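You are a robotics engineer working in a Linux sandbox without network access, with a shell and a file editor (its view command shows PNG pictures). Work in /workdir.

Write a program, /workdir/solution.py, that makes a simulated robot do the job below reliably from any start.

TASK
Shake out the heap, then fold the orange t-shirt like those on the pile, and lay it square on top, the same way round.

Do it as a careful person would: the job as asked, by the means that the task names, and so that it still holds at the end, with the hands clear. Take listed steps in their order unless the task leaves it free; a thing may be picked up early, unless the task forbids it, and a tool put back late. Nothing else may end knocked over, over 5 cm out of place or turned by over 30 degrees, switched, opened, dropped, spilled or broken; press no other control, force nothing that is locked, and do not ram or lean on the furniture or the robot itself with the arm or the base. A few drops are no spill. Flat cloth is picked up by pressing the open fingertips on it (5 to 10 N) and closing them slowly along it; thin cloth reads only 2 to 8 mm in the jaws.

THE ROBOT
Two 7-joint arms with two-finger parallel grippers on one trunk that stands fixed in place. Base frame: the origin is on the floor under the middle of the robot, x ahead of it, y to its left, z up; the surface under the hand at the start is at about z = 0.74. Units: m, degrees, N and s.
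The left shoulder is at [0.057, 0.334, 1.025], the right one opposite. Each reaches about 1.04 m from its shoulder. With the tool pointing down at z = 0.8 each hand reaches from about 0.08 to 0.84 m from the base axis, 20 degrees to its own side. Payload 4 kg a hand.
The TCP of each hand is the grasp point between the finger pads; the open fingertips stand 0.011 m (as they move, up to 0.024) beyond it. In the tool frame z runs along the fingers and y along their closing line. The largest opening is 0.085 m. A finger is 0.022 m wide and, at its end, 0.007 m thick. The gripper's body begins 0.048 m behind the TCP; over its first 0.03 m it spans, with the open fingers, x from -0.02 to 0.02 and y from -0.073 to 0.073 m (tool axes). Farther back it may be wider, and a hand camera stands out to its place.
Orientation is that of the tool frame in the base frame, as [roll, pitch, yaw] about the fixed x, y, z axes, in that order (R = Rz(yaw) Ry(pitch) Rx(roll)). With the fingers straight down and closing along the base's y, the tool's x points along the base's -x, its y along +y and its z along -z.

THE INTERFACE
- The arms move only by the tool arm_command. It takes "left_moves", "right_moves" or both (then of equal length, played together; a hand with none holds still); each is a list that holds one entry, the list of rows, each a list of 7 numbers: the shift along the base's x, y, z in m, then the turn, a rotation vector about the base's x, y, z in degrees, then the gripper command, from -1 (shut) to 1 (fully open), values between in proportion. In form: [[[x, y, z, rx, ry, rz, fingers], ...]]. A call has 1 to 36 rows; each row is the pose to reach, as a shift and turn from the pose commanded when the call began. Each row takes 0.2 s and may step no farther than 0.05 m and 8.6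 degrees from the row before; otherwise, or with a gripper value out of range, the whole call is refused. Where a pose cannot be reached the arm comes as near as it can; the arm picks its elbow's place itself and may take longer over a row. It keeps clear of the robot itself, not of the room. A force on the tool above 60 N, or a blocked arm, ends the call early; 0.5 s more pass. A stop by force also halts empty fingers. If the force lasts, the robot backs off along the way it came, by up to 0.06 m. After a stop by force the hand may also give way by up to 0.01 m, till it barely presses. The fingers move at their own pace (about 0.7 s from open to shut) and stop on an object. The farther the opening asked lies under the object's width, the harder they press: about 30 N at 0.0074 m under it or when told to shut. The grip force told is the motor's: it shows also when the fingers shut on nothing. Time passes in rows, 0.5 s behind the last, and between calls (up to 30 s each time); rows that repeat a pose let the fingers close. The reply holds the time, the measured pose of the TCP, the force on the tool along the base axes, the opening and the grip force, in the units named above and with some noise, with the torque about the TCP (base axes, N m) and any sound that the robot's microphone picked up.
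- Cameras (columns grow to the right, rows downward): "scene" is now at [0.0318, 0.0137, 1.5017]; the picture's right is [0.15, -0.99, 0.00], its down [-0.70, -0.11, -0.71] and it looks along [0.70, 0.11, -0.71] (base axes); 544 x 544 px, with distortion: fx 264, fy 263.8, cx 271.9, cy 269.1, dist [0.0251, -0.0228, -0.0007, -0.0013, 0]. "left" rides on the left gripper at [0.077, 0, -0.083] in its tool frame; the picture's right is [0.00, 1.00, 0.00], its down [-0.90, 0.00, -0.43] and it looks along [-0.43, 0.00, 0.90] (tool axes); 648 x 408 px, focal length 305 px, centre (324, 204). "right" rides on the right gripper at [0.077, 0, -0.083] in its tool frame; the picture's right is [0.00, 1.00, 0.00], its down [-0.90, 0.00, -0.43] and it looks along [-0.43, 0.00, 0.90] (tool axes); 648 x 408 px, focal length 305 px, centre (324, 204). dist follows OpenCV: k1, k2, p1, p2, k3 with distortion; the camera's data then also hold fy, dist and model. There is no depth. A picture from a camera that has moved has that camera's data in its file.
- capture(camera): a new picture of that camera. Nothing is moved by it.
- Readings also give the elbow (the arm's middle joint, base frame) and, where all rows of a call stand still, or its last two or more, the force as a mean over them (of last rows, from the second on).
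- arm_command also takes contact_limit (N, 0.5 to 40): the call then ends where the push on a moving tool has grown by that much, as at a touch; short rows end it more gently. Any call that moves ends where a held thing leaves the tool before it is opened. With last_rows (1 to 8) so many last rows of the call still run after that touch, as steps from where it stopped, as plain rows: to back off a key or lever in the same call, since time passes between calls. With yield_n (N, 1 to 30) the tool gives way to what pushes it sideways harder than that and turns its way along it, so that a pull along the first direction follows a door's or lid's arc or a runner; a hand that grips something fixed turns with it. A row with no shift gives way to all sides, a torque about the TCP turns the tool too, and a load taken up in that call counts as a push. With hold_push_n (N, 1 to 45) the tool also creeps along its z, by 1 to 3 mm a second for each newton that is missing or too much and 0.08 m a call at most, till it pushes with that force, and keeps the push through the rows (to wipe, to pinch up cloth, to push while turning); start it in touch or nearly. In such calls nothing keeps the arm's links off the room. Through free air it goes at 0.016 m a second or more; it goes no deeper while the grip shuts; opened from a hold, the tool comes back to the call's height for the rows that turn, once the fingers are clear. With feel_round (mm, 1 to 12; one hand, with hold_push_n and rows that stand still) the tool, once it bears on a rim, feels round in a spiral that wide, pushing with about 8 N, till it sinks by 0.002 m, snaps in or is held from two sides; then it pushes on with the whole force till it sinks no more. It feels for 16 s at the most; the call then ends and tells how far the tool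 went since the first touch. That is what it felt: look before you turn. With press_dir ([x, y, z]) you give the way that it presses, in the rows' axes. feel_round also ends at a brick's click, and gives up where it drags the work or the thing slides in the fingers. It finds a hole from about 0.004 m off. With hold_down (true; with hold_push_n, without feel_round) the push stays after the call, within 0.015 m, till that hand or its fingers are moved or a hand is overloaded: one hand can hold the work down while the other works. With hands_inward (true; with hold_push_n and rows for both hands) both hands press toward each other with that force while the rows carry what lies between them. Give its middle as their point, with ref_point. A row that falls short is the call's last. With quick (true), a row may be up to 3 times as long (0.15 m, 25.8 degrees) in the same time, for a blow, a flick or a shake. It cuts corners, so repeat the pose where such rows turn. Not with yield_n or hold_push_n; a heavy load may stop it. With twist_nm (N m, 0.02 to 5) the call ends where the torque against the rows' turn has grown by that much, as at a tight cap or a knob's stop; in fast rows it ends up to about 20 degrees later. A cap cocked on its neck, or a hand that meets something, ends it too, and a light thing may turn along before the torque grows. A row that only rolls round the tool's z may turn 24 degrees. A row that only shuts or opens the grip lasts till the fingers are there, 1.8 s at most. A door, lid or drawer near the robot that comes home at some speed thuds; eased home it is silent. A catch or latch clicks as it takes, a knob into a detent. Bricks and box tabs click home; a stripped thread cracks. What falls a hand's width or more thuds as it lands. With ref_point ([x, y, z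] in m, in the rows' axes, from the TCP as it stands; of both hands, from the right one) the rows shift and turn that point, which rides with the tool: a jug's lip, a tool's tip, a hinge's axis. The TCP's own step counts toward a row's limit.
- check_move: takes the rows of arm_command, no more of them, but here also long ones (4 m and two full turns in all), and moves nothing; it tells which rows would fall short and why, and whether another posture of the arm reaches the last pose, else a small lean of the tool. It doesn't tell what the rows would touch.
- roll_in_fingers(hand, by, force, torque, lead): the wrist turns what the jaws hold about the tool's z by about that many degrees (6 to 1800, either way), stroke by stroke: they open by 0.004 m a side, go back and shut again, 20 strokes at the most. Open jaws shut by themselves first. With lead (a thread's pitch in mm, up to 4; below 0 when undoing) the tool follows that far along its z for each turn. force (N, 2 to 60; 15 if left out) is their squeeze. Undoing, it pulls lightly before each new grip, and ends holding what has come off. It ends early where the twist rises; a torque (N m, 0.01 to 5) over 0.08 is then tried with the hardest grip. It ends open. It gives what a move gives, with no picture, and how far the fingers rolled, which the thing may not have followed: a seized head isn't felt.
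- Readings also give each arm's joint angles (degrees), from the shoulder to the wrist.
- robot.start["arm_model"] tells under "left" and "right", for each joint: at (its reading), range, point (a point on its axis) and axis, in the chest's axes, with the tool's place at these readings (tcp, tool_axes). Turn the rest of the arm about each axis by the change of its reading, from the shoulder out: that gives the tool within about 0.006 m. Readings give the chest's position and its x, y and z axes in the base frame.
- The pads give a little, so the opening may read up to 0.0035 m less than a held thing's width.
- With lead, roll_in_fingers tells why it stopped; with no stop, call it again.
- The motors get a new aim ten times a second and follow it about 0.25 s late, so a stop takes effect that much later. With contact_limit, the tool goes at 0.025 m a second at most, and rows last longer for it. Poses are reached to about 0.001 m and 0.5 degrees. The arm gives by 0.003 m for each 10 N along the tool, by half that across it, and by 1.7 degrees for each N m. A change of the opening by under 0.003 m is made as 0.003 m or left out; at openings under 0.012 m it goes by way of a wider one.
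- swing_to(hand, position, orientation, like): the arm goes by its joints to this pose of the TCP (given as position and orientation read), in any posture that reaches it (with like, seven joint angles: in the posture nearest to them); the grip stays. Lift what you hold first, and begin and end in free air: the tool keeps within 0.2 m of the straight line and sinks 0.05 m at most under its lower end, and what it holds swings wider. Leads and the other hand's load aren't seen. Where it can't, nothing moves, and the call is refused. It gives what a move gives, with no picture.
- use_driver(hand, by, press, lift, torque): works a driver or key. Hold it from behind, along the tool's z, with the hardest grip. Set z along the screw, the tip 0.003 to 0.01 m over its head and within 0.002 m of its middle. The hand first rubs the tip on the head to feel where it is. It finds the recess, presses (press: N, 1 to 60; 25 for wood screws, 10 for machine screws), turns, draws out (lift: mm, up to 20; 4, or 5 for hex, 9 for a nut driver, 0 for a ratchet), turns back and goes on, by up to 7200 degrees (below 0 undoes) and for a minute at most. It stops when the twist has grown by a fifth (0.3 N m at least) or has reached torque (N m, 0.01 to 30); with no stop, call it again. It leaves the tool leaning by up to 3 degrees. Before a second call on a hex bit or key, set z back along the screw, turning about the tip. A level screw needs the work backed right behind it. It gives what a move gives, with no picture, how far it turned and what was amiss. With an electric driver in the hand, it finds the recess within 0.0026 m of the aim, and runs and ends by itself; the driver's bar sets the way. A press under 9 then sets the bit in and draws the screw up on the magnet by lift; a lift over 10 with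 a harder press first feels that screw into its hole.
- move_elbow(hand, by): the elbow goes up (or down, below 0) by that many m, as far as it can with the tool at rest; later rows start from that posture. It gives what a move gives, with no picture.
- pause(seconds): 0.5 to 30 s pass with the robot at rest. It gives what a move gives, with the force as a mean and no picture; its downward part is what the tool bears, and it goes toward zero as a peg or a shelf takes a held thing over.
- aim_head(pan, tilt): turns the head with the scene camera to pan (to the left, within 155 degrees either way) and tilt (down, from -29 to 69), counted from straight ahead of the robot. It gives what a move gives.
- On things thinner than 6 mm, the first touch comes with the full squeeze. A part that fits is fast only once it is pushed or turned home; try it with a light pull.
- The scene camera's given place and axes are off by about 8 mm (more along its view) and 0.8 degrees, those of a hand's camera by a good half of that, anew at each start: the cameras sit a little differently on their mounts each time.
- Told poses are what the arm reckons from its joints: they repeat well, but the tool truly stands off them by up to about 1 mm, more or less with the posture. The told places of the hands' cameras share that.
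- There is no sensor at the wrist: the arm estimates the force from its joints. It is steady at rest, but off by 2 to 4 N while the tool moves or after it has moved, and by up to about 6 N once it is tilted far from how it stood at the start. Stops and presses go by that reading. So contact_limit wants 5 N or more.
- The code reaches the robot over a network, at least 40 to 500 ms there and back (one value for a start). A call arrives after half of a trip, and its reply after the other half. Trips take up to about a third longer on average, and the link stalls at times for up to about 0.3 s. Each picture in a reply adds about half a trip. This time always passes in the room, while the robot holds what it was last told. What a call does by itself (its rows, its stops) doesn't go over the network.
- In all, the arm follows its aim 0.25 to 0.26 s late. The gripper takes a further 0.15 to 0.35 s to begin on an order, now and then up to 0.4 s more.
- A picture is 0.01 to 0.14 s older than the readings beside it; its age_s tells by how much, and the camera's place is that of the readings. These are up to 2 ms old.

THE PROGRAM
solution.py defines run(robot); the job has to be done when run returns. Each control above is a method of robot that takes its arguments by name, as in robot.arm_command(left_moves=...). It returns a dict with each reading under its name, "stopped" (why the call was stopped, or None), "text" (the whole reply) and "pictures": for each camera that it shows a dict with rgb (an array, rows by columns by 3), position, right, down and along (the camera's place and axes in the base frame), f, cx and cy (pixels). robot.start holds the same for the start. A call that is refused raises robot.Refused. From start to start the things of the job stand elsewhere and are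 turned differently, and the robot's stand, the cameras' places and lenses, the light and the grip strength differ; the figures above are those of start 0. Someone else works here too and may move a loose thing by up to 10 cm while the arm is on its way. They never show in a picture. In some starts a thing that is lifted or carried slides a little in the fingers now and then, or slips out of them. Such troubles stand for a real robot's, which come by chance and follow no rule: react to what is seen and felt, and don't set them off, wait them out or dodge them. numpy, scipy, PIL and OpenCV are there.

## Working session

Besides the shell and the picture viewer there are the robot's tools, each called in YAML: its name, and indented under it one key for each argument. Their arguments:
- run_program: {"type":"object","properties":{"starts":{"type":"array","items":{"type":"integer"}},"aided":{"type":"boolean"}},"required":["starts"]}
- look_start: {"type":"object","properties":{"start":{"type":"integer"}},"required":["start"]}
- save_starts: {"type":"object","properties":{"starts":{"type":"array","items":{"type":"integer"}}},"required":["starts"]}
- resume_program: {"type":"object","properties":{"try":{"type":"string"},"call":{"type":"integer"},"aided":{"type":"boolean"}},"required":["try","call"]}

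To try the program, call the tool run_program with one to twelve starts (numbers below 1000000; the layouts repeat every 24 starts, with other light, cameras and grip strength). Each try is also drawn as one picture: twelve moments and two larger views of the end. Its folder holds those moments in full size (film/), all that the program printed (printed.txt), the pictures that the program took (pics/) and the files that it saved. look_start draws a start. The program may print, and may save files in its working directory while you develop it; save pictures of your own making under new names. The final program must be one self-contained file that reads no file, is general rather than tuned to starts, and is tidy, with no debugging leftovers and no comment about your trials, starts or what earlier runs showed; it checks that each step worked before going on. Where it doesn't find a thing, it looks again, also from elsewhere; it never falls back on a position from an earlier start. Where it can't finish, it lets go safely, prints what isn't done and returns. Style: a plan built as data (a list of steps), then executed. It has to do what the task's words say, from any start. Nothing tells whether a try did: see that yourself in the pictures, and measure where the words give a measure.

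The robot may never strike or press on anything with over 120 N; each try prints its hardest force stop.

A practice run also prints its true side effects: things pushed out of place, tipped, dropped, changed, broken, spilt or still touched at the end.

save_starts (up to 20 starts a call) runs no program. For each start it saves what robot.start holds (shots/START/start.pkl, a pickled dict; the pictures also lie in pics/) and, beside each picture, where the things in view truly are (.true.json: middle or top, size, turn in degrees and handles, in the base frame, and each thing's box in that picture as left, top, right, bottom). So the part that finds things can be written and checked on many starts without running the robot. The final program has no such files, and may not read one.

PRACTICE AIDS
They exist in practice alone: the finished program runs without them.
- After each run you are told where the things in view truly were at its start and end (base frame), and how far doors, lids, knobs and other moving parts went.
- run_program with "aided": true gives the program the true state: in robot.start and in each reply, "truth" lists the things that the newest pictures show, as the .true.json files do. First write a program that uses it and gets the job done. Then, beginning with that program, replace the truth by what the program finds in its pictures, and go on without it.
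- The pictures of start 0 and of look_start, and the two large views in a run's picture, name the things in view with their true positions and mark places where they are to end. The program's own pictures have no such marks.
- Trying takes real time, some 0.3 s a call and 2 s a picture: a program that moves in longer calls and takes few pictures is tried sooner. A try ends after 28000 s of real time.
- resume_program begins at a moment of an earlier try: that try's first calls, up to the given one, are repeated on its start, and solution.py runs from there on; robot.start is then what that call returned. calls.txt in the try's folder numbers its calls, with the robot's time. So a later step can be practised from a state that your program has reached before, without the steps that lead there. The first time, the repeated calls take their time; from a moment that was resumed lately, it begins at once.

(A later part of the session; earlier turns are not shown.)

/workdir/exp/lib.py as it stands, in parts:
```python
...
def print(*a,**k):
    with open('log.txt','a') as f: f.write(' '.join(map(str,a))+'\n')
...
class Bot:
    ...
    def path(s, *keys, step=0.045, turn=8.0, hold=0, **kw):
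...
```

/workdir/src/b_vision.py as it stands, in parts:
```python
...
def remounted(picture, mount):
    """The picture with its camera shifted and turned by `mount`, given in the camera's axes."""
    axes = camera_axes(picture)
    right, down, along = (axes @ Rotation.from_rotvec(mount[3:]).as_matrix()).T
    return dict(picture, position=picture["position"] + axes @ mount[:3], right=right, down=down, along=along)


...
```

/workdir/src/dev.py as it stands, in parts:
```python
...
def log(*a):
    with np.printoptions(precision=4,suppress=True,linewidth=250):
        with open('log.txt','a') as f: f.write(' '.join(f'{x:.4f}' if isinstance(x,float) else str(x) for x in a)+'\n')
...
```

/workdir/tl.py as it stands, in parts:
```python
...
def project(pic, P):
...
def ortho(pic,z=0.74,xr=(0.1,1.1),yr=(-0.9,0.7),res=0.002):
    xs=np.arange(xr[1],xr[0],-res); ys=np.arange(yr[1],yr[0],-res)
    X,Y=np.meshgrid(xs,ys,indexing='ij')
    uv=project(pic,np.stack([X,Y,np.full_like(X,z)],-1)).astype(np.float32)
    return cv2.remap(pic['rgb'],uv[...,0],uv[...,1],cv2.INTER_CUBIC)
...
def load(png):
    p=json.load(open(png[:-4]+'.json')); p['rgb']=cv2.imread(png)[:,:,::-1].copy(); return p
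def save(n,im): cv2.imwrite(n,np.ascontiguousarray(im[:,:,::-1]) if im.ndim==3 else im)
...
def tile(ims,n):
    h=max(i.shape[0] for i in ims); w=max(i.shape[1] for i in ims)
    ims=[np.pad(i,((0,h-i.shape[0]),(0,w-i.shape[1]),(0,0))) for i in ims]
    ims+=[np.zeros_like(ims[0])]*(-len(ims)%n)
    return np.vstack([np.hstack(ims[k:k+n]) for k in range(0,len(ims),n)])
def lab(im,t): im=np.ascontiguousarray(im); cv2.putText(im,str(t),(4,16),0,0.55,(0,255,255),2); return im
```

run_program:
  starts: [0,1,2,3,5,7,8,10,13,16,21,23]
  aided: true

```text
start 0: the program ran to its end; ended at 220 s after 97 calls; force stops 0; side effects: club shirt is still touched; picture: runs/011_start0/film.png
truly, at the start (base frame, m): orange t-shirt middle [0.6, 0.022, 0.772], its own corners (two of the hem, then the upper outer ends) [[0.638, -0.027, 0.742], [0.6, 0.039, 0.741], [0.622, 0.132, 0.747], [0.67, 0.05, 0.753]], the middle of its top edge [0.625, 0.141, 0.744], 19% lying open; folded orange t-shirt middle [0.508, 0.322, 0.771], turned -79.0 degrees; folded orange t-shirt middle [0.519, 0.335, 0.75], turned -81.0 degrees
truly, at the end (base frame, m): orange t-shirt middle [0.667, 0.209, 0.965], its own corners (two of the hem, then the upper outer ends) [[0.623, 0.155, 0.742], [0.589, 0.194, 0.889], [0.684, 0.21, 1.228], [0.637, 0.228, 0.754]], the middle of its top edge [0.71, 0.284, 1.008], 10% lying open; light switch rocker middle [0.985, 0.35, 1.193], turned to 7.0 degrees (shut -7.0, open 7.0)
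truly, parts that move: light switch rocker turns from -7 (shut) to 7 (open) degrees: 7 at the start, 7 to 7 on the way, 7 at the end

start 1: the program ran to its end; ended at 203 s after 85 calls; force stops 0; side effects: club shirt is still touched; picture: runs/011_start1/film.png
truly, at the start (base frame, m): orange t-shirt middle [0.547, -0.139, 0.772], its own corners (two of the hem, then the upper outer ends) [[0.596, -0.178, 0.742], [0.544, -0.122, 0.741], [0.545, -0.027, 0.747], [0.609, -0.096, 0.753]], the middle of its top edge [0.545, -0.018, 0.744], 19% lying open; folded orange t-shirt middle [0.436, 0.19, 0.771], turned -84.0 degrees; folded orange t-shirt middle [0.448, 0.199, 0.75], turned -86.0 degrees
truly, at the end (base frame, m): orange t-shirt middle [0.508, -0.22, 0.747], its own corners (two of the hem, then the upper outer ends) [[0.354, -0.427, 0.766], [0.583, -0.469, 0.742], [0.648, -0.181, 0.741], [0.36, -0.017, 0.756]], the middle of its top edge [0.57, -0.022, 0.742], 78% lying open; folded orange t-shirt middle [0.436, 0.19, 0.771], turned -84.0 degrees; folded orange t-shirt middle [0.448, 0.199, 0.75], turned -86.0 degrees; blue case middle [0.395, -0.765, 0.755], turned -90.0 degrees; green towel middle [0.676, -0.648, 0.758], its own corners [[0.581, -0.633, 0.741], [0.6, -0.711, 0.741], [0.771, -0.631, 0.741], [0.657, -0.507, 0.744]], 31% lying open; spare battery middle [0.55, -0.821, 0.769], turned -78.0 degrees
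truly, parts that move: light switch rocker turns from -7 (shut) to 7 (open) degrees: 7 at the start, 7 to 7 on the way, 7 at the end

start 2: the program ran to its end; ended at 238 s after 107 calls; force stops 0; side effects: none; picture: runs/011_start2/film.png
truly, at the start (base frame, m): orange t-shirt middle [0.573, -0.111, 0.772], its own corners (two of the hem, then the upper outer ends) [[0.595, -0.169, 0.742], [0.579, -0.094, 0.741], [0.628, -0.013, 0.747], [0.649, -0.105, 0.753]], the middle of its top edge [0.633, -0.005, 0.744], 19% lying open; folded orange t-shirt middle [0.465, 0.232, 0.771], turned -101.0 degrees; folded orange t-shirt middle [0.474, 0.228, 0.75], turned -104.0 degrees; green towel middle [0.676, -0.598, 0.758], its own corners [[0.581, -0.583, 0.741], [0.6, -0.661, 0.741], [0.771, -0.581, 0.741], [0.657, -0.457, 0.744]], 31% lying open
truly, at the end (base frame, m): orange t-shirt middle [0.466, 0.218, 0.801], its own corners (two of the hem, then the upper outer ends) [[0.58, 0.197, 0.782], [0.507, 0.108, 0.756], [0.47, 0.191, 0.792], [0.463, 0.321, 0.782]], the middle of its top edge [0.556, 0.21, 0.817], 24% lying open; folded orange t-shirt middle [0.465, 0.232, 0.771], turned -101.0 degrees; folded orange t-shirt middle [0.474, 0.228, 0.75], turned -104.0 degrees; green towel middle [0.676, -0.598, 0.758], its own corners [[0.581, -0.583, 0.741], [0.6, -0.661, 0.741], [0.771, -0.581, 0.741], [0.657, -0.457, 0.744]], 31% lying open; spare battery middle [0.55, -0.771, 0.769], turned -78.0 degrees; blue case middle [0.395, -0.715, 0.755], turned -90.0 degrees; smoke stopper middle [0.635, -0.767, 0.763], turned -86.0 degrees
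truly, parts that move: light switch rocker turns from -7 (shut) to 7 (open) degrees: 7 at the start, 7 to 7 on the way, 7 at the end

start 3: the program ran to its end; ended at 206 s after 94 calls; force stops 0; side effects: club shirt is still touched; picture: runs/011_start3/film.png
truly, at the start (base frame, m): orange t-shirt middle [0.444, -0.013, 0.772], its own corners (two of the hem, then the upper outer ends) [[0.465, -0.071, 0.742], [0.45, 0.003, 0.741], [0.5, 0.084, 0.747], [0.519, -0.008, 0.753]], the middle of its top edge [0.505, 0.092, 0.744], 19% lying open; folded orange t-shirt middle [0.428, 0.317, 0.771], turned -84.0 degrees; folded orange t-shirt middle [0.44, 0.325, 0.75], turned -87.0 degrees; white basket middle [0.72, 0.32, 0.77], turned -90.0 degrees; light switch rocker middle [0.886, 0.35, 1.193], turned to 7.0 degrees (shut -7.0, open 7.0)
truly, at the end (base frame, m): orange t-shirt middle [0.496, -0.22, 0.782], its own corners (two of the hem, then the upper outer ends) [[0.518, -0.433, 0.992], [0.404, -0.293, 0.742], [0.539, -0.005, 0.749], [0.537, -0.217, 0.741]], the middle of its top edge [0.433, -0.059, 0.761], 35% lying open; green towel middle [0.626, -0.498, 0.758], its own corners [[0.531, -0.483, 0.741], [0.55, -0.561, 0.741], [0.721, -0.481, 0.741], [0.607, -0.357, 0.744]], 31% lying open; folded orange t-shirt middle [0.428, 0.317, 0.771], turned -84.0 degrees; folded orange t-shirt middle [0.44, 0.325, 0.75], turned -87.0 degrees; smoke stopper middle [0.585, -0.667, 0.763], turned -86.0 degrees; white basket middle [0.72, 0.32, 0.77], turned -90.0 degrees; blue case middle [0.345, -0.615, 0.755], turned -90.0 degrees
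truly, parts that move: light switch rocker turns from -7 (shut) to 7 (open) degrees: 7 at the start, 7 to 7 on the way, 7 at the end

start 5: the program ran to its end; ended at 276 s after 135 calls; force stops 1, the hardest at 65 N; side effects: none; picture: runs/011_start5/film.png
truly, at the start (base frame, m): orange t-shirt middle [0.417, 0.017, 0.772], its own corners (two of the hem, then the upper outer ends) [[0.47, -0.015, 0.742], [0.411, 0.033, 0.741], [0.398, 0.127, 0.747], [0.472, 0.068, 0.753]], the middle of its top edge [0.397, 0.137, 0.744], 18% lying open; folded orange t-shirt middle [0.413, 0.347, 0.771], turned -90.0 degrees; folded orange t-shirt middle [0.422, 0.35, 0.75], turned -92.0 degrees; white basket middle [0.72, 0.32, 0.77], turned -90.0 degrees; green towel middle [0.626, -0.498, 0.758], its own corners [[0.532, -0.483, 0.741], [0.551, -0.561, 0.741], [0.722, -0.48, 0.741], [0.608, -0.357, 0.744]], 31% lying open; light switch rocker middle [0.885, 0.35, 1.193], turned to 7.0 degrees (shut -7.0, open 7.0)
truly, at the end (base frame, m): orange t-shirt middle [0.432, 0.339, 0.799], its own corners (two of the hem, then the upper outer ends) [[0.513, 0.437, 0.784], [0.534, 0.272, 0.772], [0.446, 0.331, 0.795], [0.409, 0.446, 0.806]], the middle of its top edge [0.499, 0.341, 0.799], 27% lying open; folded orange t-shirt middle [0.413, 0.347, 0.771], turned -90.0 degrees; folded orange t-shirt middle [0.422, 0.35, 0.75], turned -92.0 degrees; green towel middle [0.626, -0.498, 0.758], its own corners [[0.532, -0.483, 0.741], [0.551, -0.561, 0.741], [0.722, -0.48, 0.741], [0.608, -0.357, 0.744]], 31% lying open; spare battery middle [0.5, -0.671, 0.769], turned -78.0 degrees; smoke stopper middle [0.585, -0.667, 0.763], turned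 -86.0 degrees; blue case middle [0.345, -0.615, 0.755], turned -90.0 degrees; propeller tool middle [0.5, -0.743, 0.765], turned -102.0 degrees; action camera middle [0.585, -0.737, 0.761], turned -94.0 degrees
truly, parts that move: light switch rocker turns from -7 (shut) to 7 (open) degrees: 7 at the start, 7 to 7 on the way, 7 at the end

start 7: the program ran to its end; ended at 176 s after 81 calls; force stops 0; side effects: club shirt is still touched; picture: runs/011_start7/film.png
truly, at the start (base frame, m): orange t-shirt middle [0.628, -0.154, 0.772], its own corners (two of the hem, then the upper outer ends) [[0.654, -0.211, 0.742], [0.633, -0.138, 0.741], [0.677, -0.053, 0.747], [0.703, -0.144, 0.753]], the middle of its top edge [0.681, -0.045, 0.744], 19% lying open; folded orange t-shirt middle [0.48, 0.192, 0.771], turned -93.0 degrees; folded orange t-shirt middle [0.489, 0.192, 0.75], turned -96.0 degrees; white basket middle [0.82, 0.17, 0.77], turned -90.0 degrees
truly, at the end (base frame, m): orange t-shirt middle [0.481, -0.183, 0.745], its own corners (two of the hem, then the upper outer ends) [[0.622, -0.446, 0.74], [0.393, -0.426, 0.758], [0.477, -0.04, 0.751], [0.656, -0.095, 0.741]], the middle of its top edge [0.466, 0.028, 0.742], 77% lying open; green towel middle [0.726, -0.648, 0.758], its own corners [[0.632, -0.633, 0.741], [0.651, -0.711, 0.741], [0.822, -0.63, 0.741], [0.708, -0.507, 0.744]], 31% lying open; white basket middle [0.82, 0.17, 0.77], turned -90.0 degrees; folded orange t-shirt middle [0.48, 0.192, 0.771], turned -93.0 degrees; folded orange t-shirt middle [0.489, 0.192, 0.75], turned -96.0 degrees; spare battery middle [0.6, -0.821, 0.769], turned -78.0 degrees; smoke stopper middle [0.685, -0.817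, 0.763], turned -86.0 degrees; blue case middle [0.445, -0.765, 0.755], turned -90.0 degrees
truly, parts that move: light switch rocker turns from -7 (shut) to 7 (open) degrees: 7 at the start, 7 to 7 on the way, 7 at the end

start 8: the program ran to its end; ended at 213 s after 108 calls; force stops 0; side effects: none; picture: runs/011_start8/film.png
truly, at the start (base frame, m): orange t-shirt middle [0.513, 0.078, 0.772], its own corners (two of the hem, then the upper outer ends) [[0.539, 0.022, 0.742], [0.518, 0.094, 0.741], [0.561, 0.179, 0.747], [0.588, 0.088, 0.753]], the middle of its top edge [0.565, 0.188, 0.744], 19% lying open; folded orange t-shirt middle [0.523, 0.379, 0.771], turned -76.0 degrees; folded orange t-shirt middle [0.534, 0.392, 0.75], turned -78.0 degrees
truly, at the end (base frame, m): orange t-shirt middle [0.528, 0.381, 0.796], its own corners (two of the hem, then the upper outer ends) [[0.607, 0.377, 0.789], [0.644, 0.363, 0.784], [0.582, 0.314, 0.791], [0.411, 0.454, 0.762]], the middle of its top edge [0.59, 0.436, 0.805], 27% lying open; folded orange t-shirt middle [0.523, 0.379, 0.771], turned -76.0 degrees; folded orange t-shirt middle [0.534, 0.392, 0.75], turned -78.0 degrees; blue case middle [0.445, -0.565, 0.755], turned -90.0 degrees; spare battery middle [0.6, -0.621, 0.769], turned -78.0 degrees; green towel middle [0.726, -0.448, 0.758], its own corners [[0.632, -0.433, 0.741], [0.651, -0.511, 0.741], [0.822, -0.43, 0.741], [0.708, -0.307, 0.744]], 31% lying open; smoke stopper middle [0.685, -0.617, 0.763], turned -86.0 degrees; propeller tool middle [0.6, -0.693, 0.765], turned -102.0 degrees; action camera middle [0.685, -0.687, 0.761], turned -94.0 degrees
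truly, parts that move: light switch rocker turns from -7 (shut) to 7 (open) degrees: 7 at the start, 7 to 7 on the way, 7 at the end

start 10: the program ran to its end; ended at 190 s after 82 calls; force stops 0; side effects: club shirt is still touched; picture: runs/011_start10/film.png
truly, at the start (base frame, m): orange t-shirt middle [0.655, -0.059, 0.772], its own corners (two of the hem, then the upper outer ends) [[0.703, -0.097, 0.742], [0.651, -0.042, 0.741], [0.651, 0.054, 0.747], [0.716, -0.015, 0.753]], the middle of its top edge [0.651, 0.063, 0.744], 19% lying open; folded orange t-shirt middle [0.57, 0.283, 0.771], turned -80.0 degrees; folded orange t-shirt middle [0.582, 0.295, 0.75], turned -82.0 degrees
truly, at the end (base frame, m): orange t-shirt middle [0.751, 0.035, 0.982], its own corners (two of the hem, then the upper outer ends) [[0.789, 0.055, 0.742], [0.812, 0.0, 0.764], [0.773, -0.007, 1.024], [0.727, 0.076, 0.93]], the middle of its top edge [0.732, 0.027, 1.204], 9% lying open; light switch rocker middle [1.035, 0.3, 1.193], turned to 7.0 degrees (shut -7.0, open 7.0)
truly, parts that move: light switch rocker turns from -7 (shut) to 7 (open) degrees: 7 at the start, 7 to 7 on the way, 7 at the end

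start 13: the program ran to its end; ended at 188 s after 79 calls; force stops 0; side effects: club shirt is still touched; picture: runs/011_start13/film.png
truly, at the start (base frame, m): orange t-shirt middle [0.571, -0.15, 0.772], its own corners (two of the hem, then the upper outer ends) [[0.617, -0.191, 0.742], [0.569, -0.132, 0.741], [0.575, -0.037, 0.747], [0.635, -0.11, 0.753]], the middle of its top edge [0.576, -0.028, 0.744], 19% lying open; folded orange t-shirt middle [0.514, 0.192, 0.771], turned -96.0 degrees; folded orange t-shirt middle [0.523, 0.19, 0.75], turned -99.0 degrees
truly, at the end (base frame, m): orange t-shirt middle [0.711, -0.636, 1.022], its own corners (two of the hem, then the upper outer ends) [[0.729, -0.52, 1.008], [0.74, -0.498, 1.193], [0.795, -0.729, 0.993], [0.664, -0.86, 0.961]], the middle of its top edge [0.705, -0.695, 0.817], 20% lying open; light switch rocker middle [1.035, 0.2, 1.193], turned to 7.0 degrees (shut -7.0, open 7.0)
truly, parts that move: light switch rocker turns from -7 (shut) to 7 (open) degrees: 7 at the start, 7 to 7 on the way, 7 at the end

start 16: the program ran to its end; ended at 148 s after 69 calls; force stops 0; side effects: none; picture: runs/011_start16/film.png
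truly, at the start (base frame, m): orange t-shirt middle [0.546, -0.152, 0.772], its own corners (two of the hem, then the upper outer ends) [[0.578, -0.204, 0.742], [0.549, -0.135, 0.741], [0.581, -0.045, 0.747], [0.619, -0.132, 0.753]], the middle of its top edge [0.585, -0.036, 0.744], 19% lying open; folded orange t-shirt middle [0.48, 0.157, 0.771], turned -86.0 degrees; folded orange t-shirt middle [0.491, 0.164, 0.75], turned -89.0 degrees; white basket middle [0.77, 0.17, 0.77], turned -90.0 degrees
truly, at the end (base frame, m): orange t-shirt middle [0.644, -0.287, 0.749], its own corners (two of the hem, then the upper outer ends) [[0.82, -0.409, 0.751], [0.836, -0.13, 0.742], [0.491, -0.114, 0.741], [0.609, -0.386, 0.741]], the middle of its top edge [0.452, -0.37, 0.749], 62% lying open; green towel middle [0.676, -0.648, 0.758], its own corners [[0.582, -0.633, 0.741], [0.601, -0.711, 0.741], [0.772, -0.63, 0.741], [0.658, -0.507, 0.744]], 31% lying open; folded orange t-shirt middle [0.48, 0.157, 0.771], turned -86.0 degrees; folded orange t-shirt middle [0.491, 0.164, 0.75], turned -89.0 degrees
truly, parts that move: light switch rocker turns from -7 (shut) to 7 (open) degrees: 7 at the start, 7 to 7 on the way, 7 at the end

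start 21: the program ran to its end; ended at 224 s after 104 calls; force stops 0; side effects: club shirt is still touched; picture: runs/011_start21/film.png
truly, at the start (base frame, m): orange t-shirt middle [0.614, -0.018, 0.772], its own corners (two of the hem, then the upper outer ends) [[0.662, -0.056, 0.742], [0.61, -0.001, 0.741], [0.609, 0.094, 0.747], [0.675, 0.026, 0.753]], the middle of its top edge [0.609, 0.104, 0.744], 19% lying open; folded orange t-shirt middle [0.566, 0.328, 0.771], turned -84.0 degrees; folded orange t-shirt middle [0.578, 0.337, 0.75], turned -86.0 degrees
truly, at the end (base frame, m): orange t-shirt middle [0.551, -0.084, 0.749], its own corners (two of the hem, then the upper outer ends) [[0.396, -0.287, 0.756], [0.626, -0.322, 0.742], [0.708, -0.067, 0.745], [0.404, 0.128, 0.764]], the middle of its top edge [0.619, 0.08, 0.742], 73% lying open; folded orange t-shirt middle [0.566, 0.328, 0.771], turned -84.0 degrees; folded orange t-shirt middle [0.578, 0.337, 0.75], turned -86.0 degrees; blue case middle [0.495, -0.615, 0.755], turned -90.0 degrees; green towel middle [0.776, -0.498, 0.758], its own corners [[0.681, -0.483, 0.741], [0.7, -0.561, 0.741], [0.871, -0.481, 0.741], [0.757, -0.357, 0.744]], 31% lying open
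truly, parts that move: light switch rocker turns from -7 (shut) to 7 (open) degrees: 7 at the start, 7 to 7 on the way, 7 at the end

start 23: the program ran to its end; ended at 160 s after 68 calls; force stops 0; side effects: none; picture: runs/011_start23/film.png
truly, at the start (base frame, m): orange t-shirt middle [0.463, -0.119, 0.772], its own corners (two of the hem, then the upper outer ends) [[0.494, -0.172, 0.742], [0.466, -0.102, 0.741], [0.5, -0.013, 0.747], [0.536, -0.101, 0.753]], the middle of its top edge [0.503, -0.004, 0.744], 19% lying open; folded orange t-shirt middle [0.396, 0.22, 0.771], turned -97.0 degrees; folded orange t-shirt middle [0.406, 0.217, 0.75], turned -100.0 degrees; white basket middle [0.72, 0.22, 0.77], turned -90.0 degrees; light switch rocker middle [0.886, 0.25, 1.193], turned to 7.0 degrees (shut -7.0, open 7.0)
truly, at the end (base frame, m): orange t-shirt middle [0.495, -0.244, 0.748], its own corners (two of the hem, then the upper outer ends) [[0.347, -0.371, 0.742], [0.333, -0.077, 0.749], [0.687, -0.058, 0.749], [0.505, -0.291, 0.741]], the middle of its top edge [0.685, -0.333, 0.75], 61% lying open; green towel middle [0.626, -0.598, 0.758], its own corners [[0.531, -0.583, 0.741], [0.55, -0.661, 0.741], [0.721, -0.581, 0.741], [0.607, -0.457, 0.744]], 31% lying open; folded orange t-shirt middle [0.396, 0.22, 0.771], turned -97.0 degrees; folded orange t-shirt middle [0.406, 0.217, 0.75], turned -100.0 degrees; spare battery middle [0.5, -0.771, 0.769], turned -78.0 degrees; white basket middle [0.72, 0.22, 0.77], turned -90.0 degrees; smoke stopper middle [0.585, -0.767, 0.763], turned -86.0 degrees; blue case middle [0.345, -0.715, 0.755], turned -90.0 degrees
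truly, parts that move: light switch rocker turns from -7 (shut) to 7 (open) degrees: 7 at the start, 7 to 7 on the way, 7 at the end; door lever turns from 0 (shut) to 40 (open) degrees: -0 at the start, -0 to -0 on the way, -0 at the end
```

```bash
cd /workdir; cat > /tmp/sum.py <<'E'
import sys,re,glob
for d in sorted(glob.glob(f'/workdir/runs/{sys.argv[1]}_start*'),key=lambda d:int(d.split('start')[1])):
    out=[]
    for l in open(d+'/log.txt'):
        if '==' in l: out.append(re.search(r'== (#\d+ \w{0,6})',l).group(1))
        elif 'SETBACK' in l: out.append('!!'+re.search(r'SETBACK (.*?) l:',l).group(1)[:50])
        elif l.startswith('laid span'): out.append('L('+' '.join(f'{float(x):.2f}' for x in re.findall(r'-?\d\.\d+',l)[:4])+')')
        elif l.startswith('print'): out.append('P('+l[6:-1]+')')
        elif 'Error' in l: out.append(l.strip())
    print(d.split('start')[1],*out)
E
python /tmp/sum.py 011
```

```text
0 #0 survey #26 pick_u #33 shake_ #42 take_h L(0.45 0.12 0.29 0.21) L(0.40 0.14 0.37 0.07) !!the shirt is still tangled #67 pick_u #69 shake_ #79 take_h L(0.57 0.10 0.26 -0.06) !!the cloth slipped out of the fingers
1 #0 survey #25 pick_u #32 shake_ #41 take_h L(0.42 0.06 0.23 0.06) !!the shirt is still tangled #48 pick_u #50 shake_ #60 take_h L(0.45 0.11 0.30 -0.13) L(0.39 0.14 0.38 0.10) !!the shirt is still tangled
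2 #0 survey #26 pick_u #33 shake_ #42 take_h L(0.52 0.09 0.20 -0.08) #61 lay_fl P(916 0.1243) #68 fold_f #80 fold_s #90 stack
3 #0 survey #26 pick_u #33 shake_ #42 take_h L(0.52 0.09 0.20 -0.11) L(0.25 0.10 0.38 0.02) !!the shirt is still tangled #63 pick_u #65 shake_ #75 take_h L(0.51 0.10 0.23 -0.09) !!the shirt is still tangled #82 pick_u #84 shake_
5 #0 survey #26 pick_u #33 shake_ #42 take_h L(0.45 0.12 0.30 0.20) !!stopped in row 9 (left hand): the force on the too #55 pick_u #62 shake_ #71 take_h L(0.51 0.10 0.28 -0.09) #89 lay_fl P(36 0.1459) #96 fold_f #108 fold_s #118 stack
7 #0 survey #25 pick_u #32 shake_ #41 take_h L(0.51 0.08 0.25 -0.07) #59 lay_fl P(1120 0.1359) #66 fold_f #78 fold_s !!the fingers did not get hold of the cloth
8 #0 survey #26 pick_u #33 shake_ #42 take_h L(0.47 0.07 0.24 -0.08) #62 lay_fl P(1200 0.1144) #69 fold_f #81 fold_s #91 stack
10 #0 survey #26 pick_u #33 shake_ #42 take_h L(0.43 0.06 0.24 0.04) !!the shirt is still tangled #50 pick_u #52 shake_ #62 take_h L(0.45 0.11 0.28 0.16) !!the shirt is still tangled #69 pick_u #71 shake_ #81 take_h !!the cloth slipped out of the fingers
13 #0 survey #25 pick_u #32 shake_ #41 take_h L(0.47 0.11 0.28 0.20) !!the shirt is still tangled #49 pick_u #51 shake_ #62 take_h !!the cloth slipped out of the fingers #65 pick_u #65 shake_ #75 take_h !!the cloth slipped out of the fingers
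16 #0 survey #26 pick_u #33 shake_ #42 take_h L(0.45 0.07 0.22 -0.07) #61 lay_fl P(428 0.1105) #68 fold_f !!the shirt lies face down
21 #0 survey #26 pick_u #33 shake_ #42 take_h L(0.37 0.10 0.27 0.21) !!the shirt is still tangled #49 pick_u #51 shake_ #61 take_h L(0.41 0.06 0.22 0.07) !!the shirt is still tangled #68 pick_u #70 shake_ #80 take_h L(0.45 0.11 0.28 -0.12) L(0.41 0.13 0.37 0.06) !!the shirt is still tangled
23 #0 survey #25 pick_u #32 shake_ #41 take_h L(0.45 0.07 0.24 -0.09) #59 lay_fl P(172 0.1145) #67 fold_f !!the shirt lies face down
```

```bash
cd /workdir; cat > /workdir/vw.py <<'E'
"""vw.py run_glob tags [mode] [cols]: tiles of the scene pictures at tagged moments; tag:r = raw crop"""
import sys,re,glob,pickle,os; sys.path.insert(0,'/workdir')
from tl import *
for f in 'a_motion b_vision'.split(): exec(open(f'/workdir/src/{f}.py').read())
runs=[d for g in sys.argv[1].split(',') for d in sorted(glob.glob('/workdir/runs/'+g),key=lambda d:int(re.search(r'start(\d+)',d).group(1)))]
tags=sys.argv[2].split(','); cols=int(sys.argv[3]); res=float(sys.argv[4]) if len(sys.argv)>4 else 0.002
ims=[]
for d in runs:
    J=pickle.load(open(d+'/job.pkl','rb')); L=open(d+'/log.txt').read().split('\n'); files=sorted(glob.glob(d+'/pics/*_scene.png'))
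    for i,l in enumerate(L):
        m=re.search(r'\] #(\d+) pic(\d+) (\w+)',l)
        if not m: continue
        for t in tags:
            if t.split(':')[0]!=m.group(3): continue
            allp=sorted(f for f in glob.glob(d+'/pics/*.png') if not os.path.basename(f).startswith('000'))
            f=allp[int(m.group(2))-1]; p=load(f); cam=f[:-4].split('_')[-1]; p=remounted(p,J['mounts'][cam])
            T=eval(L[i+1][6:]) if L[i+1].startswith('    T') else {}
            if t.endswith(':r'):
                c=project(p,T.get('centre',T.get('neck',[0.55,J['middle'],0.9]))) if 0 else project(p,np.mean(T['own_corners'],0) if T else [0.55,J['middle'],0.95])
                x,y=np.clip(np.int32(c)-110,0,544-220); im=cv2.resize(p['rgb'][y:y+220,x:x+220],None,fx=0.0027/res,fy=0.0027/res,interpolation=cv2.INTER_CUBIC)
            else:
                if t.endswith(':p'): c=J['pile']['centre']; xr=(c[0]-.2,c[0]+.2); yr=(c[1]-.2,c[1]+.2); z=0.79; r=res*0.4/0.6
                else: xr=(0.27,0.87); yr=(J['middle']-.33,J['middle']+.33); z=0.745; r=res
                im=ortho(p,z,xr,yr,r)
                for k,q in enumerate(T.get('own_corners',[])+([T['neck']] if T else [])):
                    cv2.circle(im,(int((yr[1]-q[1])/r),int((xr[1]-q[0])/r)),3,[(0,255,0),(0,255,0),(0,120,255),(0,120,255),(255,255,255)][k],-1)
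            ims.append(lab(im,f"{d.split('start')[1]} {m.group(3)} #{m.group(1)} {T.get('lies_open','')}"))
save('/workdir/view/a.png',tile(ims,cols))
E
python vw.py '011_start2,011_start5,011_start7,011_start8' flat,fold1,laid2,fold2 4 0.002 && grep -h -A1 "^flat\|^second\|^strip" runs/011_start{2,5,7,8}/log.txt | grep -v "^--" | cut -c1-330 | grep -v down
```

```text
flat 0.1206 [0.2813 0.274  0.2695 0.2625 0.2553 0.2467 0.2433 0.24   0.248 ] -168.5412 [ 0.68  -0.156] [ 0.532 -0.186] {'left': array([ 0.4004, -0.1045]), 'right': array([ 0.7943, -0.0247])} 0.4019
second [0.3113 0.    ] 1.8467 {'left': array([ 0.666, -0.057]), 'right': array([ 0.679 , -0.3581])} [np.float64(0.3527006028485175), np.float64(0.35596201160922086)]
strip [ 0.4311 -0.1926] 93.4962 0.2061 0.4697 {'left': array([0.5022, 0.0379]), 'right': array([0.333 , 0.0185])}
flat 0.1442 [0.3315 0.332  0.332  0.332  0.332  0.3305 0.33   0.33   0.37  ] -9.8540 [ 0.46   -0.0573] [ 0.614 -0.084] {'left': array([0.7239, 0.0045]), 'right': array([0.3105, 0.0763])} 0.4196
second [0.7272 0.    ] 175.0190 {'left': array([0.384 , 0.0606]), 'right': array([ 0.498 , -0.2254])} [np.float64(0.3472105691021723), np.float64(0.20880884675768466)]
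strip [ 0.5993 -0.0592] 79.6275 0.2101 0.4214 {'left': array([0.72  , 0.1278]), 'right': array([0.5515, 0.1517])}
flat 0.1492 [0.32   0.324  0.327  0.328  0.3307 0.332  0.33   0.33   0.3367] 178.4678 [ 0.68   -0.2253] [ 0.518 -0.221] {'left': array([ 0.3955, -0.1117]), 'right': array([ 0.826 , -0.1232])} 0.4307
second [0.3349 0.    ] 1.1063 {'left': array([ 0.686 , -0.1311]), 'right': array([ 0.632, -0.43 ])} [np.float64(0.34848273122800505), np.float64(0.28872007951621526)]
flat 0.1240 [0.302  0.302  0.305  0.305  0.3047 0.304  0.3013 0.2973 0.294 ] -176.0157 [ 0.68   -0.0697] [ 0.546 -0.079] {'left': array([0.4389, 0.0198]), 'right': array([0.8399, 0.0477])} 0.4020
second [0.3263 0.    ] -2.6949 {'left': array([0.677 , 0.0109]), 'right': array([ 0.5885, -0.2723])} [np.float64(0.34982322668693683), np.float64(0.2747739023189675)]
strip [ 0.4359 -0.0368] 88.1935 0.2158 0.4479 {'left': array([0.5281, 0.1875]), 'right': array([0.3577, 0.178 ])}
```

View /workdir/view/a.png

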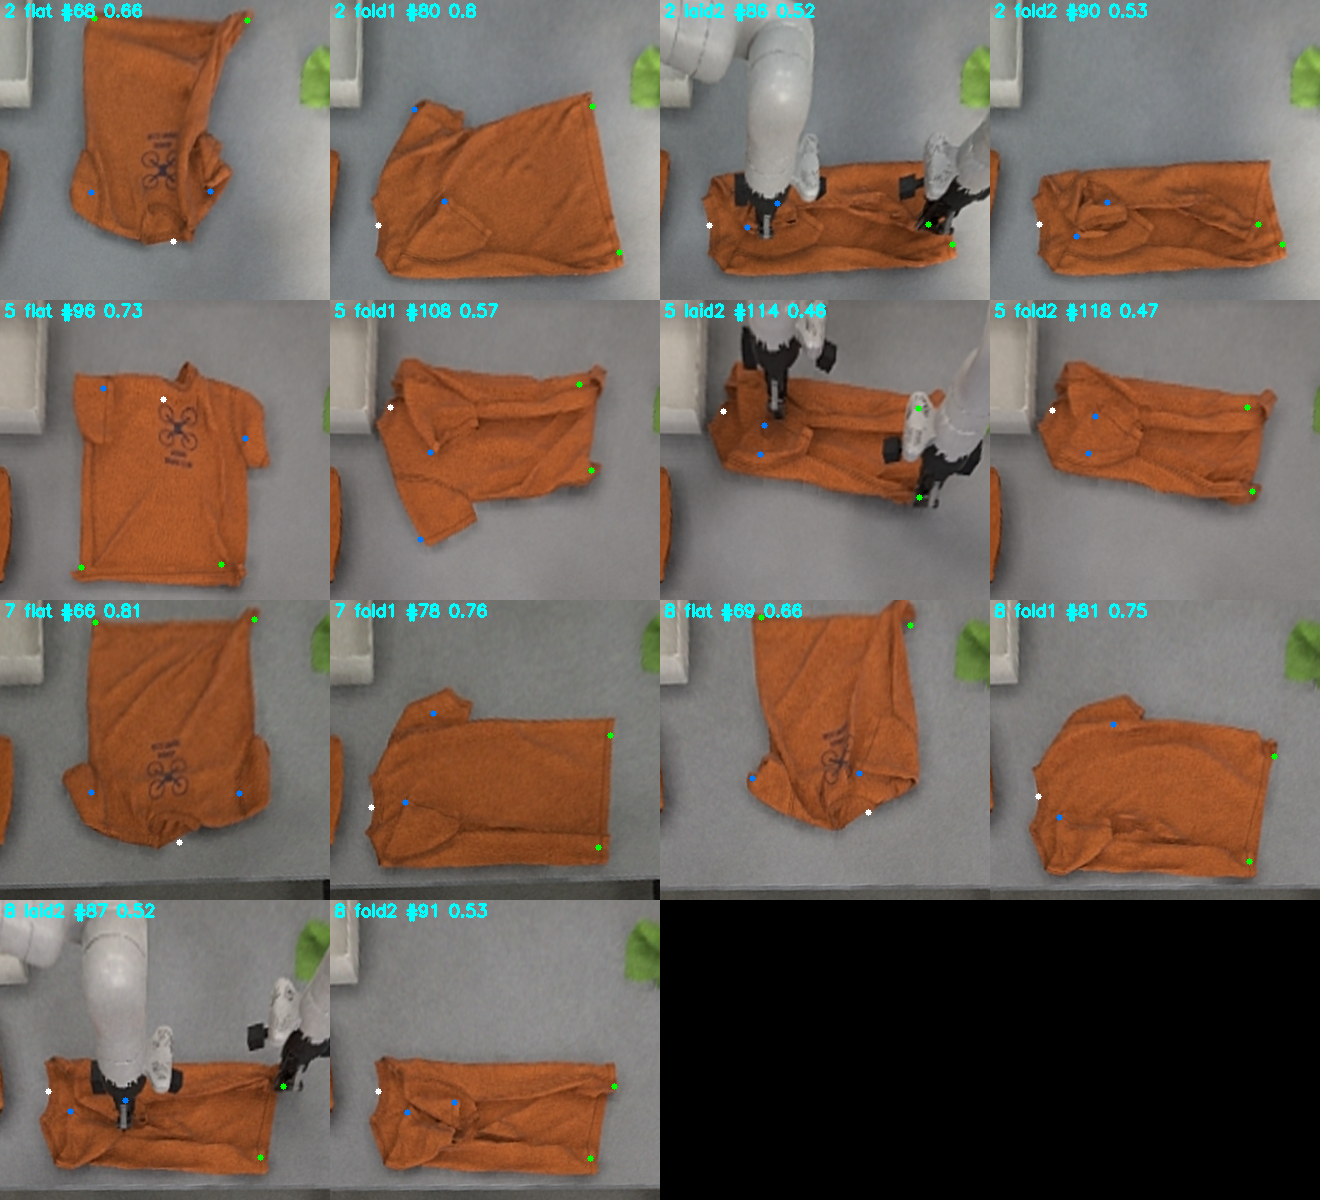

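```bash
cd /workdir; python vw.py '011_start2,011_start5,011_start8' hang3:r,over:r,half:r,laid3:r,done:p 5 0.0021
```

```text
(no output)
```

View /workdir/view/a.png

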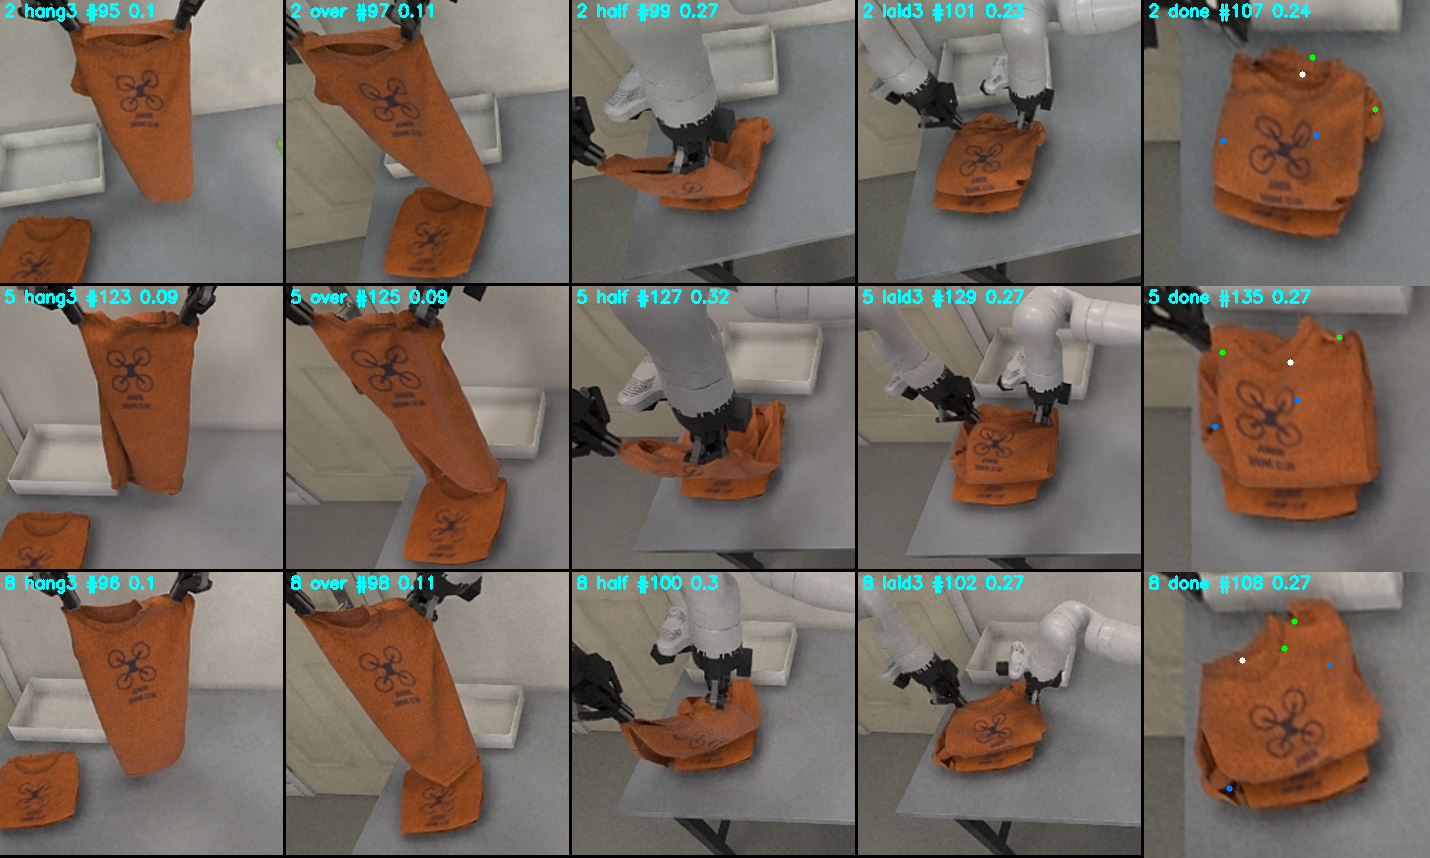

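```bash
cd /workdir; python vw.py '011_start*' laid 6 0.0028; grep -h "^laid span" runs/011_start{0,1}/log.txt | cut -c1-120; grep -B3 "SETBACK" runs/011_start{5,13,10}/log.txt | grep -A3 -B3 "slipped\|force" | cut -c1-260 | grep -v "  T " | tail -22
```

```text
laid span 0.4495 area 0.1162 far 0.2869 0.2098 [0.2849 0.2138] [ 0.2769 -0.1402]
laid span 0.4029 area 0.1424 far 0.3679 0.0679 [0.3319 0.1359] [ 0.2539 -0.2441]
laid span 0.5747 area 0.1017 far 0.2595 -0.0582 [0.1575 0.1898] [ 0.2515 -0.1422]
laid span 0.4242 area 0.0649 far 0.2318 0.0634 [0.1718 0.1414] [ 0.1398 -0.1826]
laid span 0.4454 area 0.1120 far 0.3002 -0.1285 [0.2862 0.2135] [ 0.2962 -0.1345]
laid span 0.3899 area 0.1376 far 0.3761 0.0972 [0.3721 0.1072] [ 0.2601 -0.2468]
runs/011_start5/log.txt-laid span 0.4471 area 0.1229 far 0.2979 0.2009 [0.2979 0.2009] [ 0.2939 -0.1531]
runs/011_start5/log.txt-tip left [0.648 0.142] [0.7071 0.7071] [0.6387 0.1523] [0.879  0.4768]
runs/011_start5/log.txt:[  931s clk 113.8] SETBACK stopped in row 9 (left hand): the force on the tool passed its limit at 65 N (the readings are from after the stop); the commanded pose is now the measured one l:[0.632, 0.142, 0.812] F[-0.4, 2.2, 0.0] g0.0452
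--
runs/011_start13/log.txt-[  934s clk 104.5] #49 pic17 laid l:[0.4, 0.017, 0.784] F[0.8, -0.4, 0.4] g0.0040 r:[0.4, -0.461, 0.783] F[-0.8, 1.3, 0.0] g0.0033 
--
runs/011_start13/log.txt-[ 1297s clk 132.2] down l:[0.599, 0.118, 1.004] F[0.9, 2.1, 0.1] g0.0033 r:[0.61, -0.188, 0.764] F[-1.2, -1.1, 5.0] g0.0403 
runs/011_start13/log.txt-[ 1314s clk 133.8] closed l:[0.599, 0.118, 1.004] F[0.8, 2.2, 0.1] g0.0033 r:[0.61, -0.188, 0.766] F[-0.1, 1.1, 4.6] g0.0040 
runs/011_start13/log.txt-[ 1314s clk 133.8] == #62 take_hem l:[0.599, 0.118, 1.004] F[0.8, 2.2, 0.1] g0.0033 r:[0.61, -0.188, 0.766] F[-0.1, 1.1, 4.6] g0.0040 
runs/011_start13/log.txt:[ 1477s clk 147.0] SETBACK the cloth slipped out of the fingers l:[0.728, 0.059, 1.25] F[-0.4, 1.0, 2.2] g0.0000 r:[0.725, -0.493, 1.253] F[-0.3, 0.8, 1.1] g0.0036 stopped in row 13 (left hand): the held thing left the tool;
--
runs/011_start13/log.txt-[ 1751s clk 173.2] closed l:[0.492, -0.232, 0.766] F[0.9, 0.5, 3.4] g0.0043 r:[0.6, -0.542, 1.005] F[0.0, 0.3, -1.2] g0.0036 
runs/011_start13/log.txt-[ 1751s clk 173.2] == #75 take_hem l:[0.492, -0.232, 0.766] F[0.9, 0.5, 3.4] g0.0043 r:[0.6, -0.542, 1.005] F[0.0, 0.3, -1.2] g0.0036 
runs/011_start13/log.txt-[ 1889s clk 186.2] stretch l:[0.726, 0.036, 1.252] F[0.3, -0.9, 1.5] g0.0040 r:[0.724, -0.473, 1.253] F[0.0, 4.5, 0.9] g0.0036 stopped in row 11 (right hand): the force on the tool change
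runs/011_start13/log.txt:[ 1914s clk 187.9] SETBACK the cloth slipped out of the fingers l:[0.727, 0.064, 1.252] F[1.6, 1.4, 1.6] g0.0000 r:[0.724, -0.5, 1.253] F[-2.0, 0.2, -0.2] g0.0036 stopped in row 3 (left hand): the held thing left the tool; 
--
runs/011_start10/log.txt-[ 1011s clk 112.1] #50 pic17 laid l:[0.403, 0.082, 0.785] F[0.8, -1.1, 1.4] g0.0040 r:[0.402, -0.362, 0.784] F[2.4, 1.8, 0.9] g0.0052 
--
runs/011_start10/log.txt-[ 1891s clk 184.2] down l:[0.603, 0.202, 1.004] F[1.5, -0.5, 0.1] g0.0032 r:[0.692, -0.136, 0.765] F[0.1, -0.8, 4.3] g0.0400 
runs/011_start10/log.txt-[ 1904s clk 185.9] closed l:[0.603, 0.202, 1.004] F[1.4, -0.6, 0.2] g0.0032 r:[0.691, -0.136, 0.767] F[-1.0, 0.3, 3.0] g0.0104 
runs/011_start10/log.txt-[ 1904s clk 185.9] == #81 take_hem l:[0.603, 0.202, 1.004] F[1.4, -0.6, 0.2] g0.0032 r:[0.691, -0.136, 0.767] F[-1.0, 0.3, 3.0] g0.0104 
runs/011_start10/log.txt:[ 1946s clk 189.9] SETBACK the cloth slipped out of the fingers l:[0.73, 0.038, 1.253] F[0.9, -0.8, -0.4] g0.0032 r:[0.729, -0.313, 1.256] F[0.9, -0.8, -1.5] g0.0000 
```

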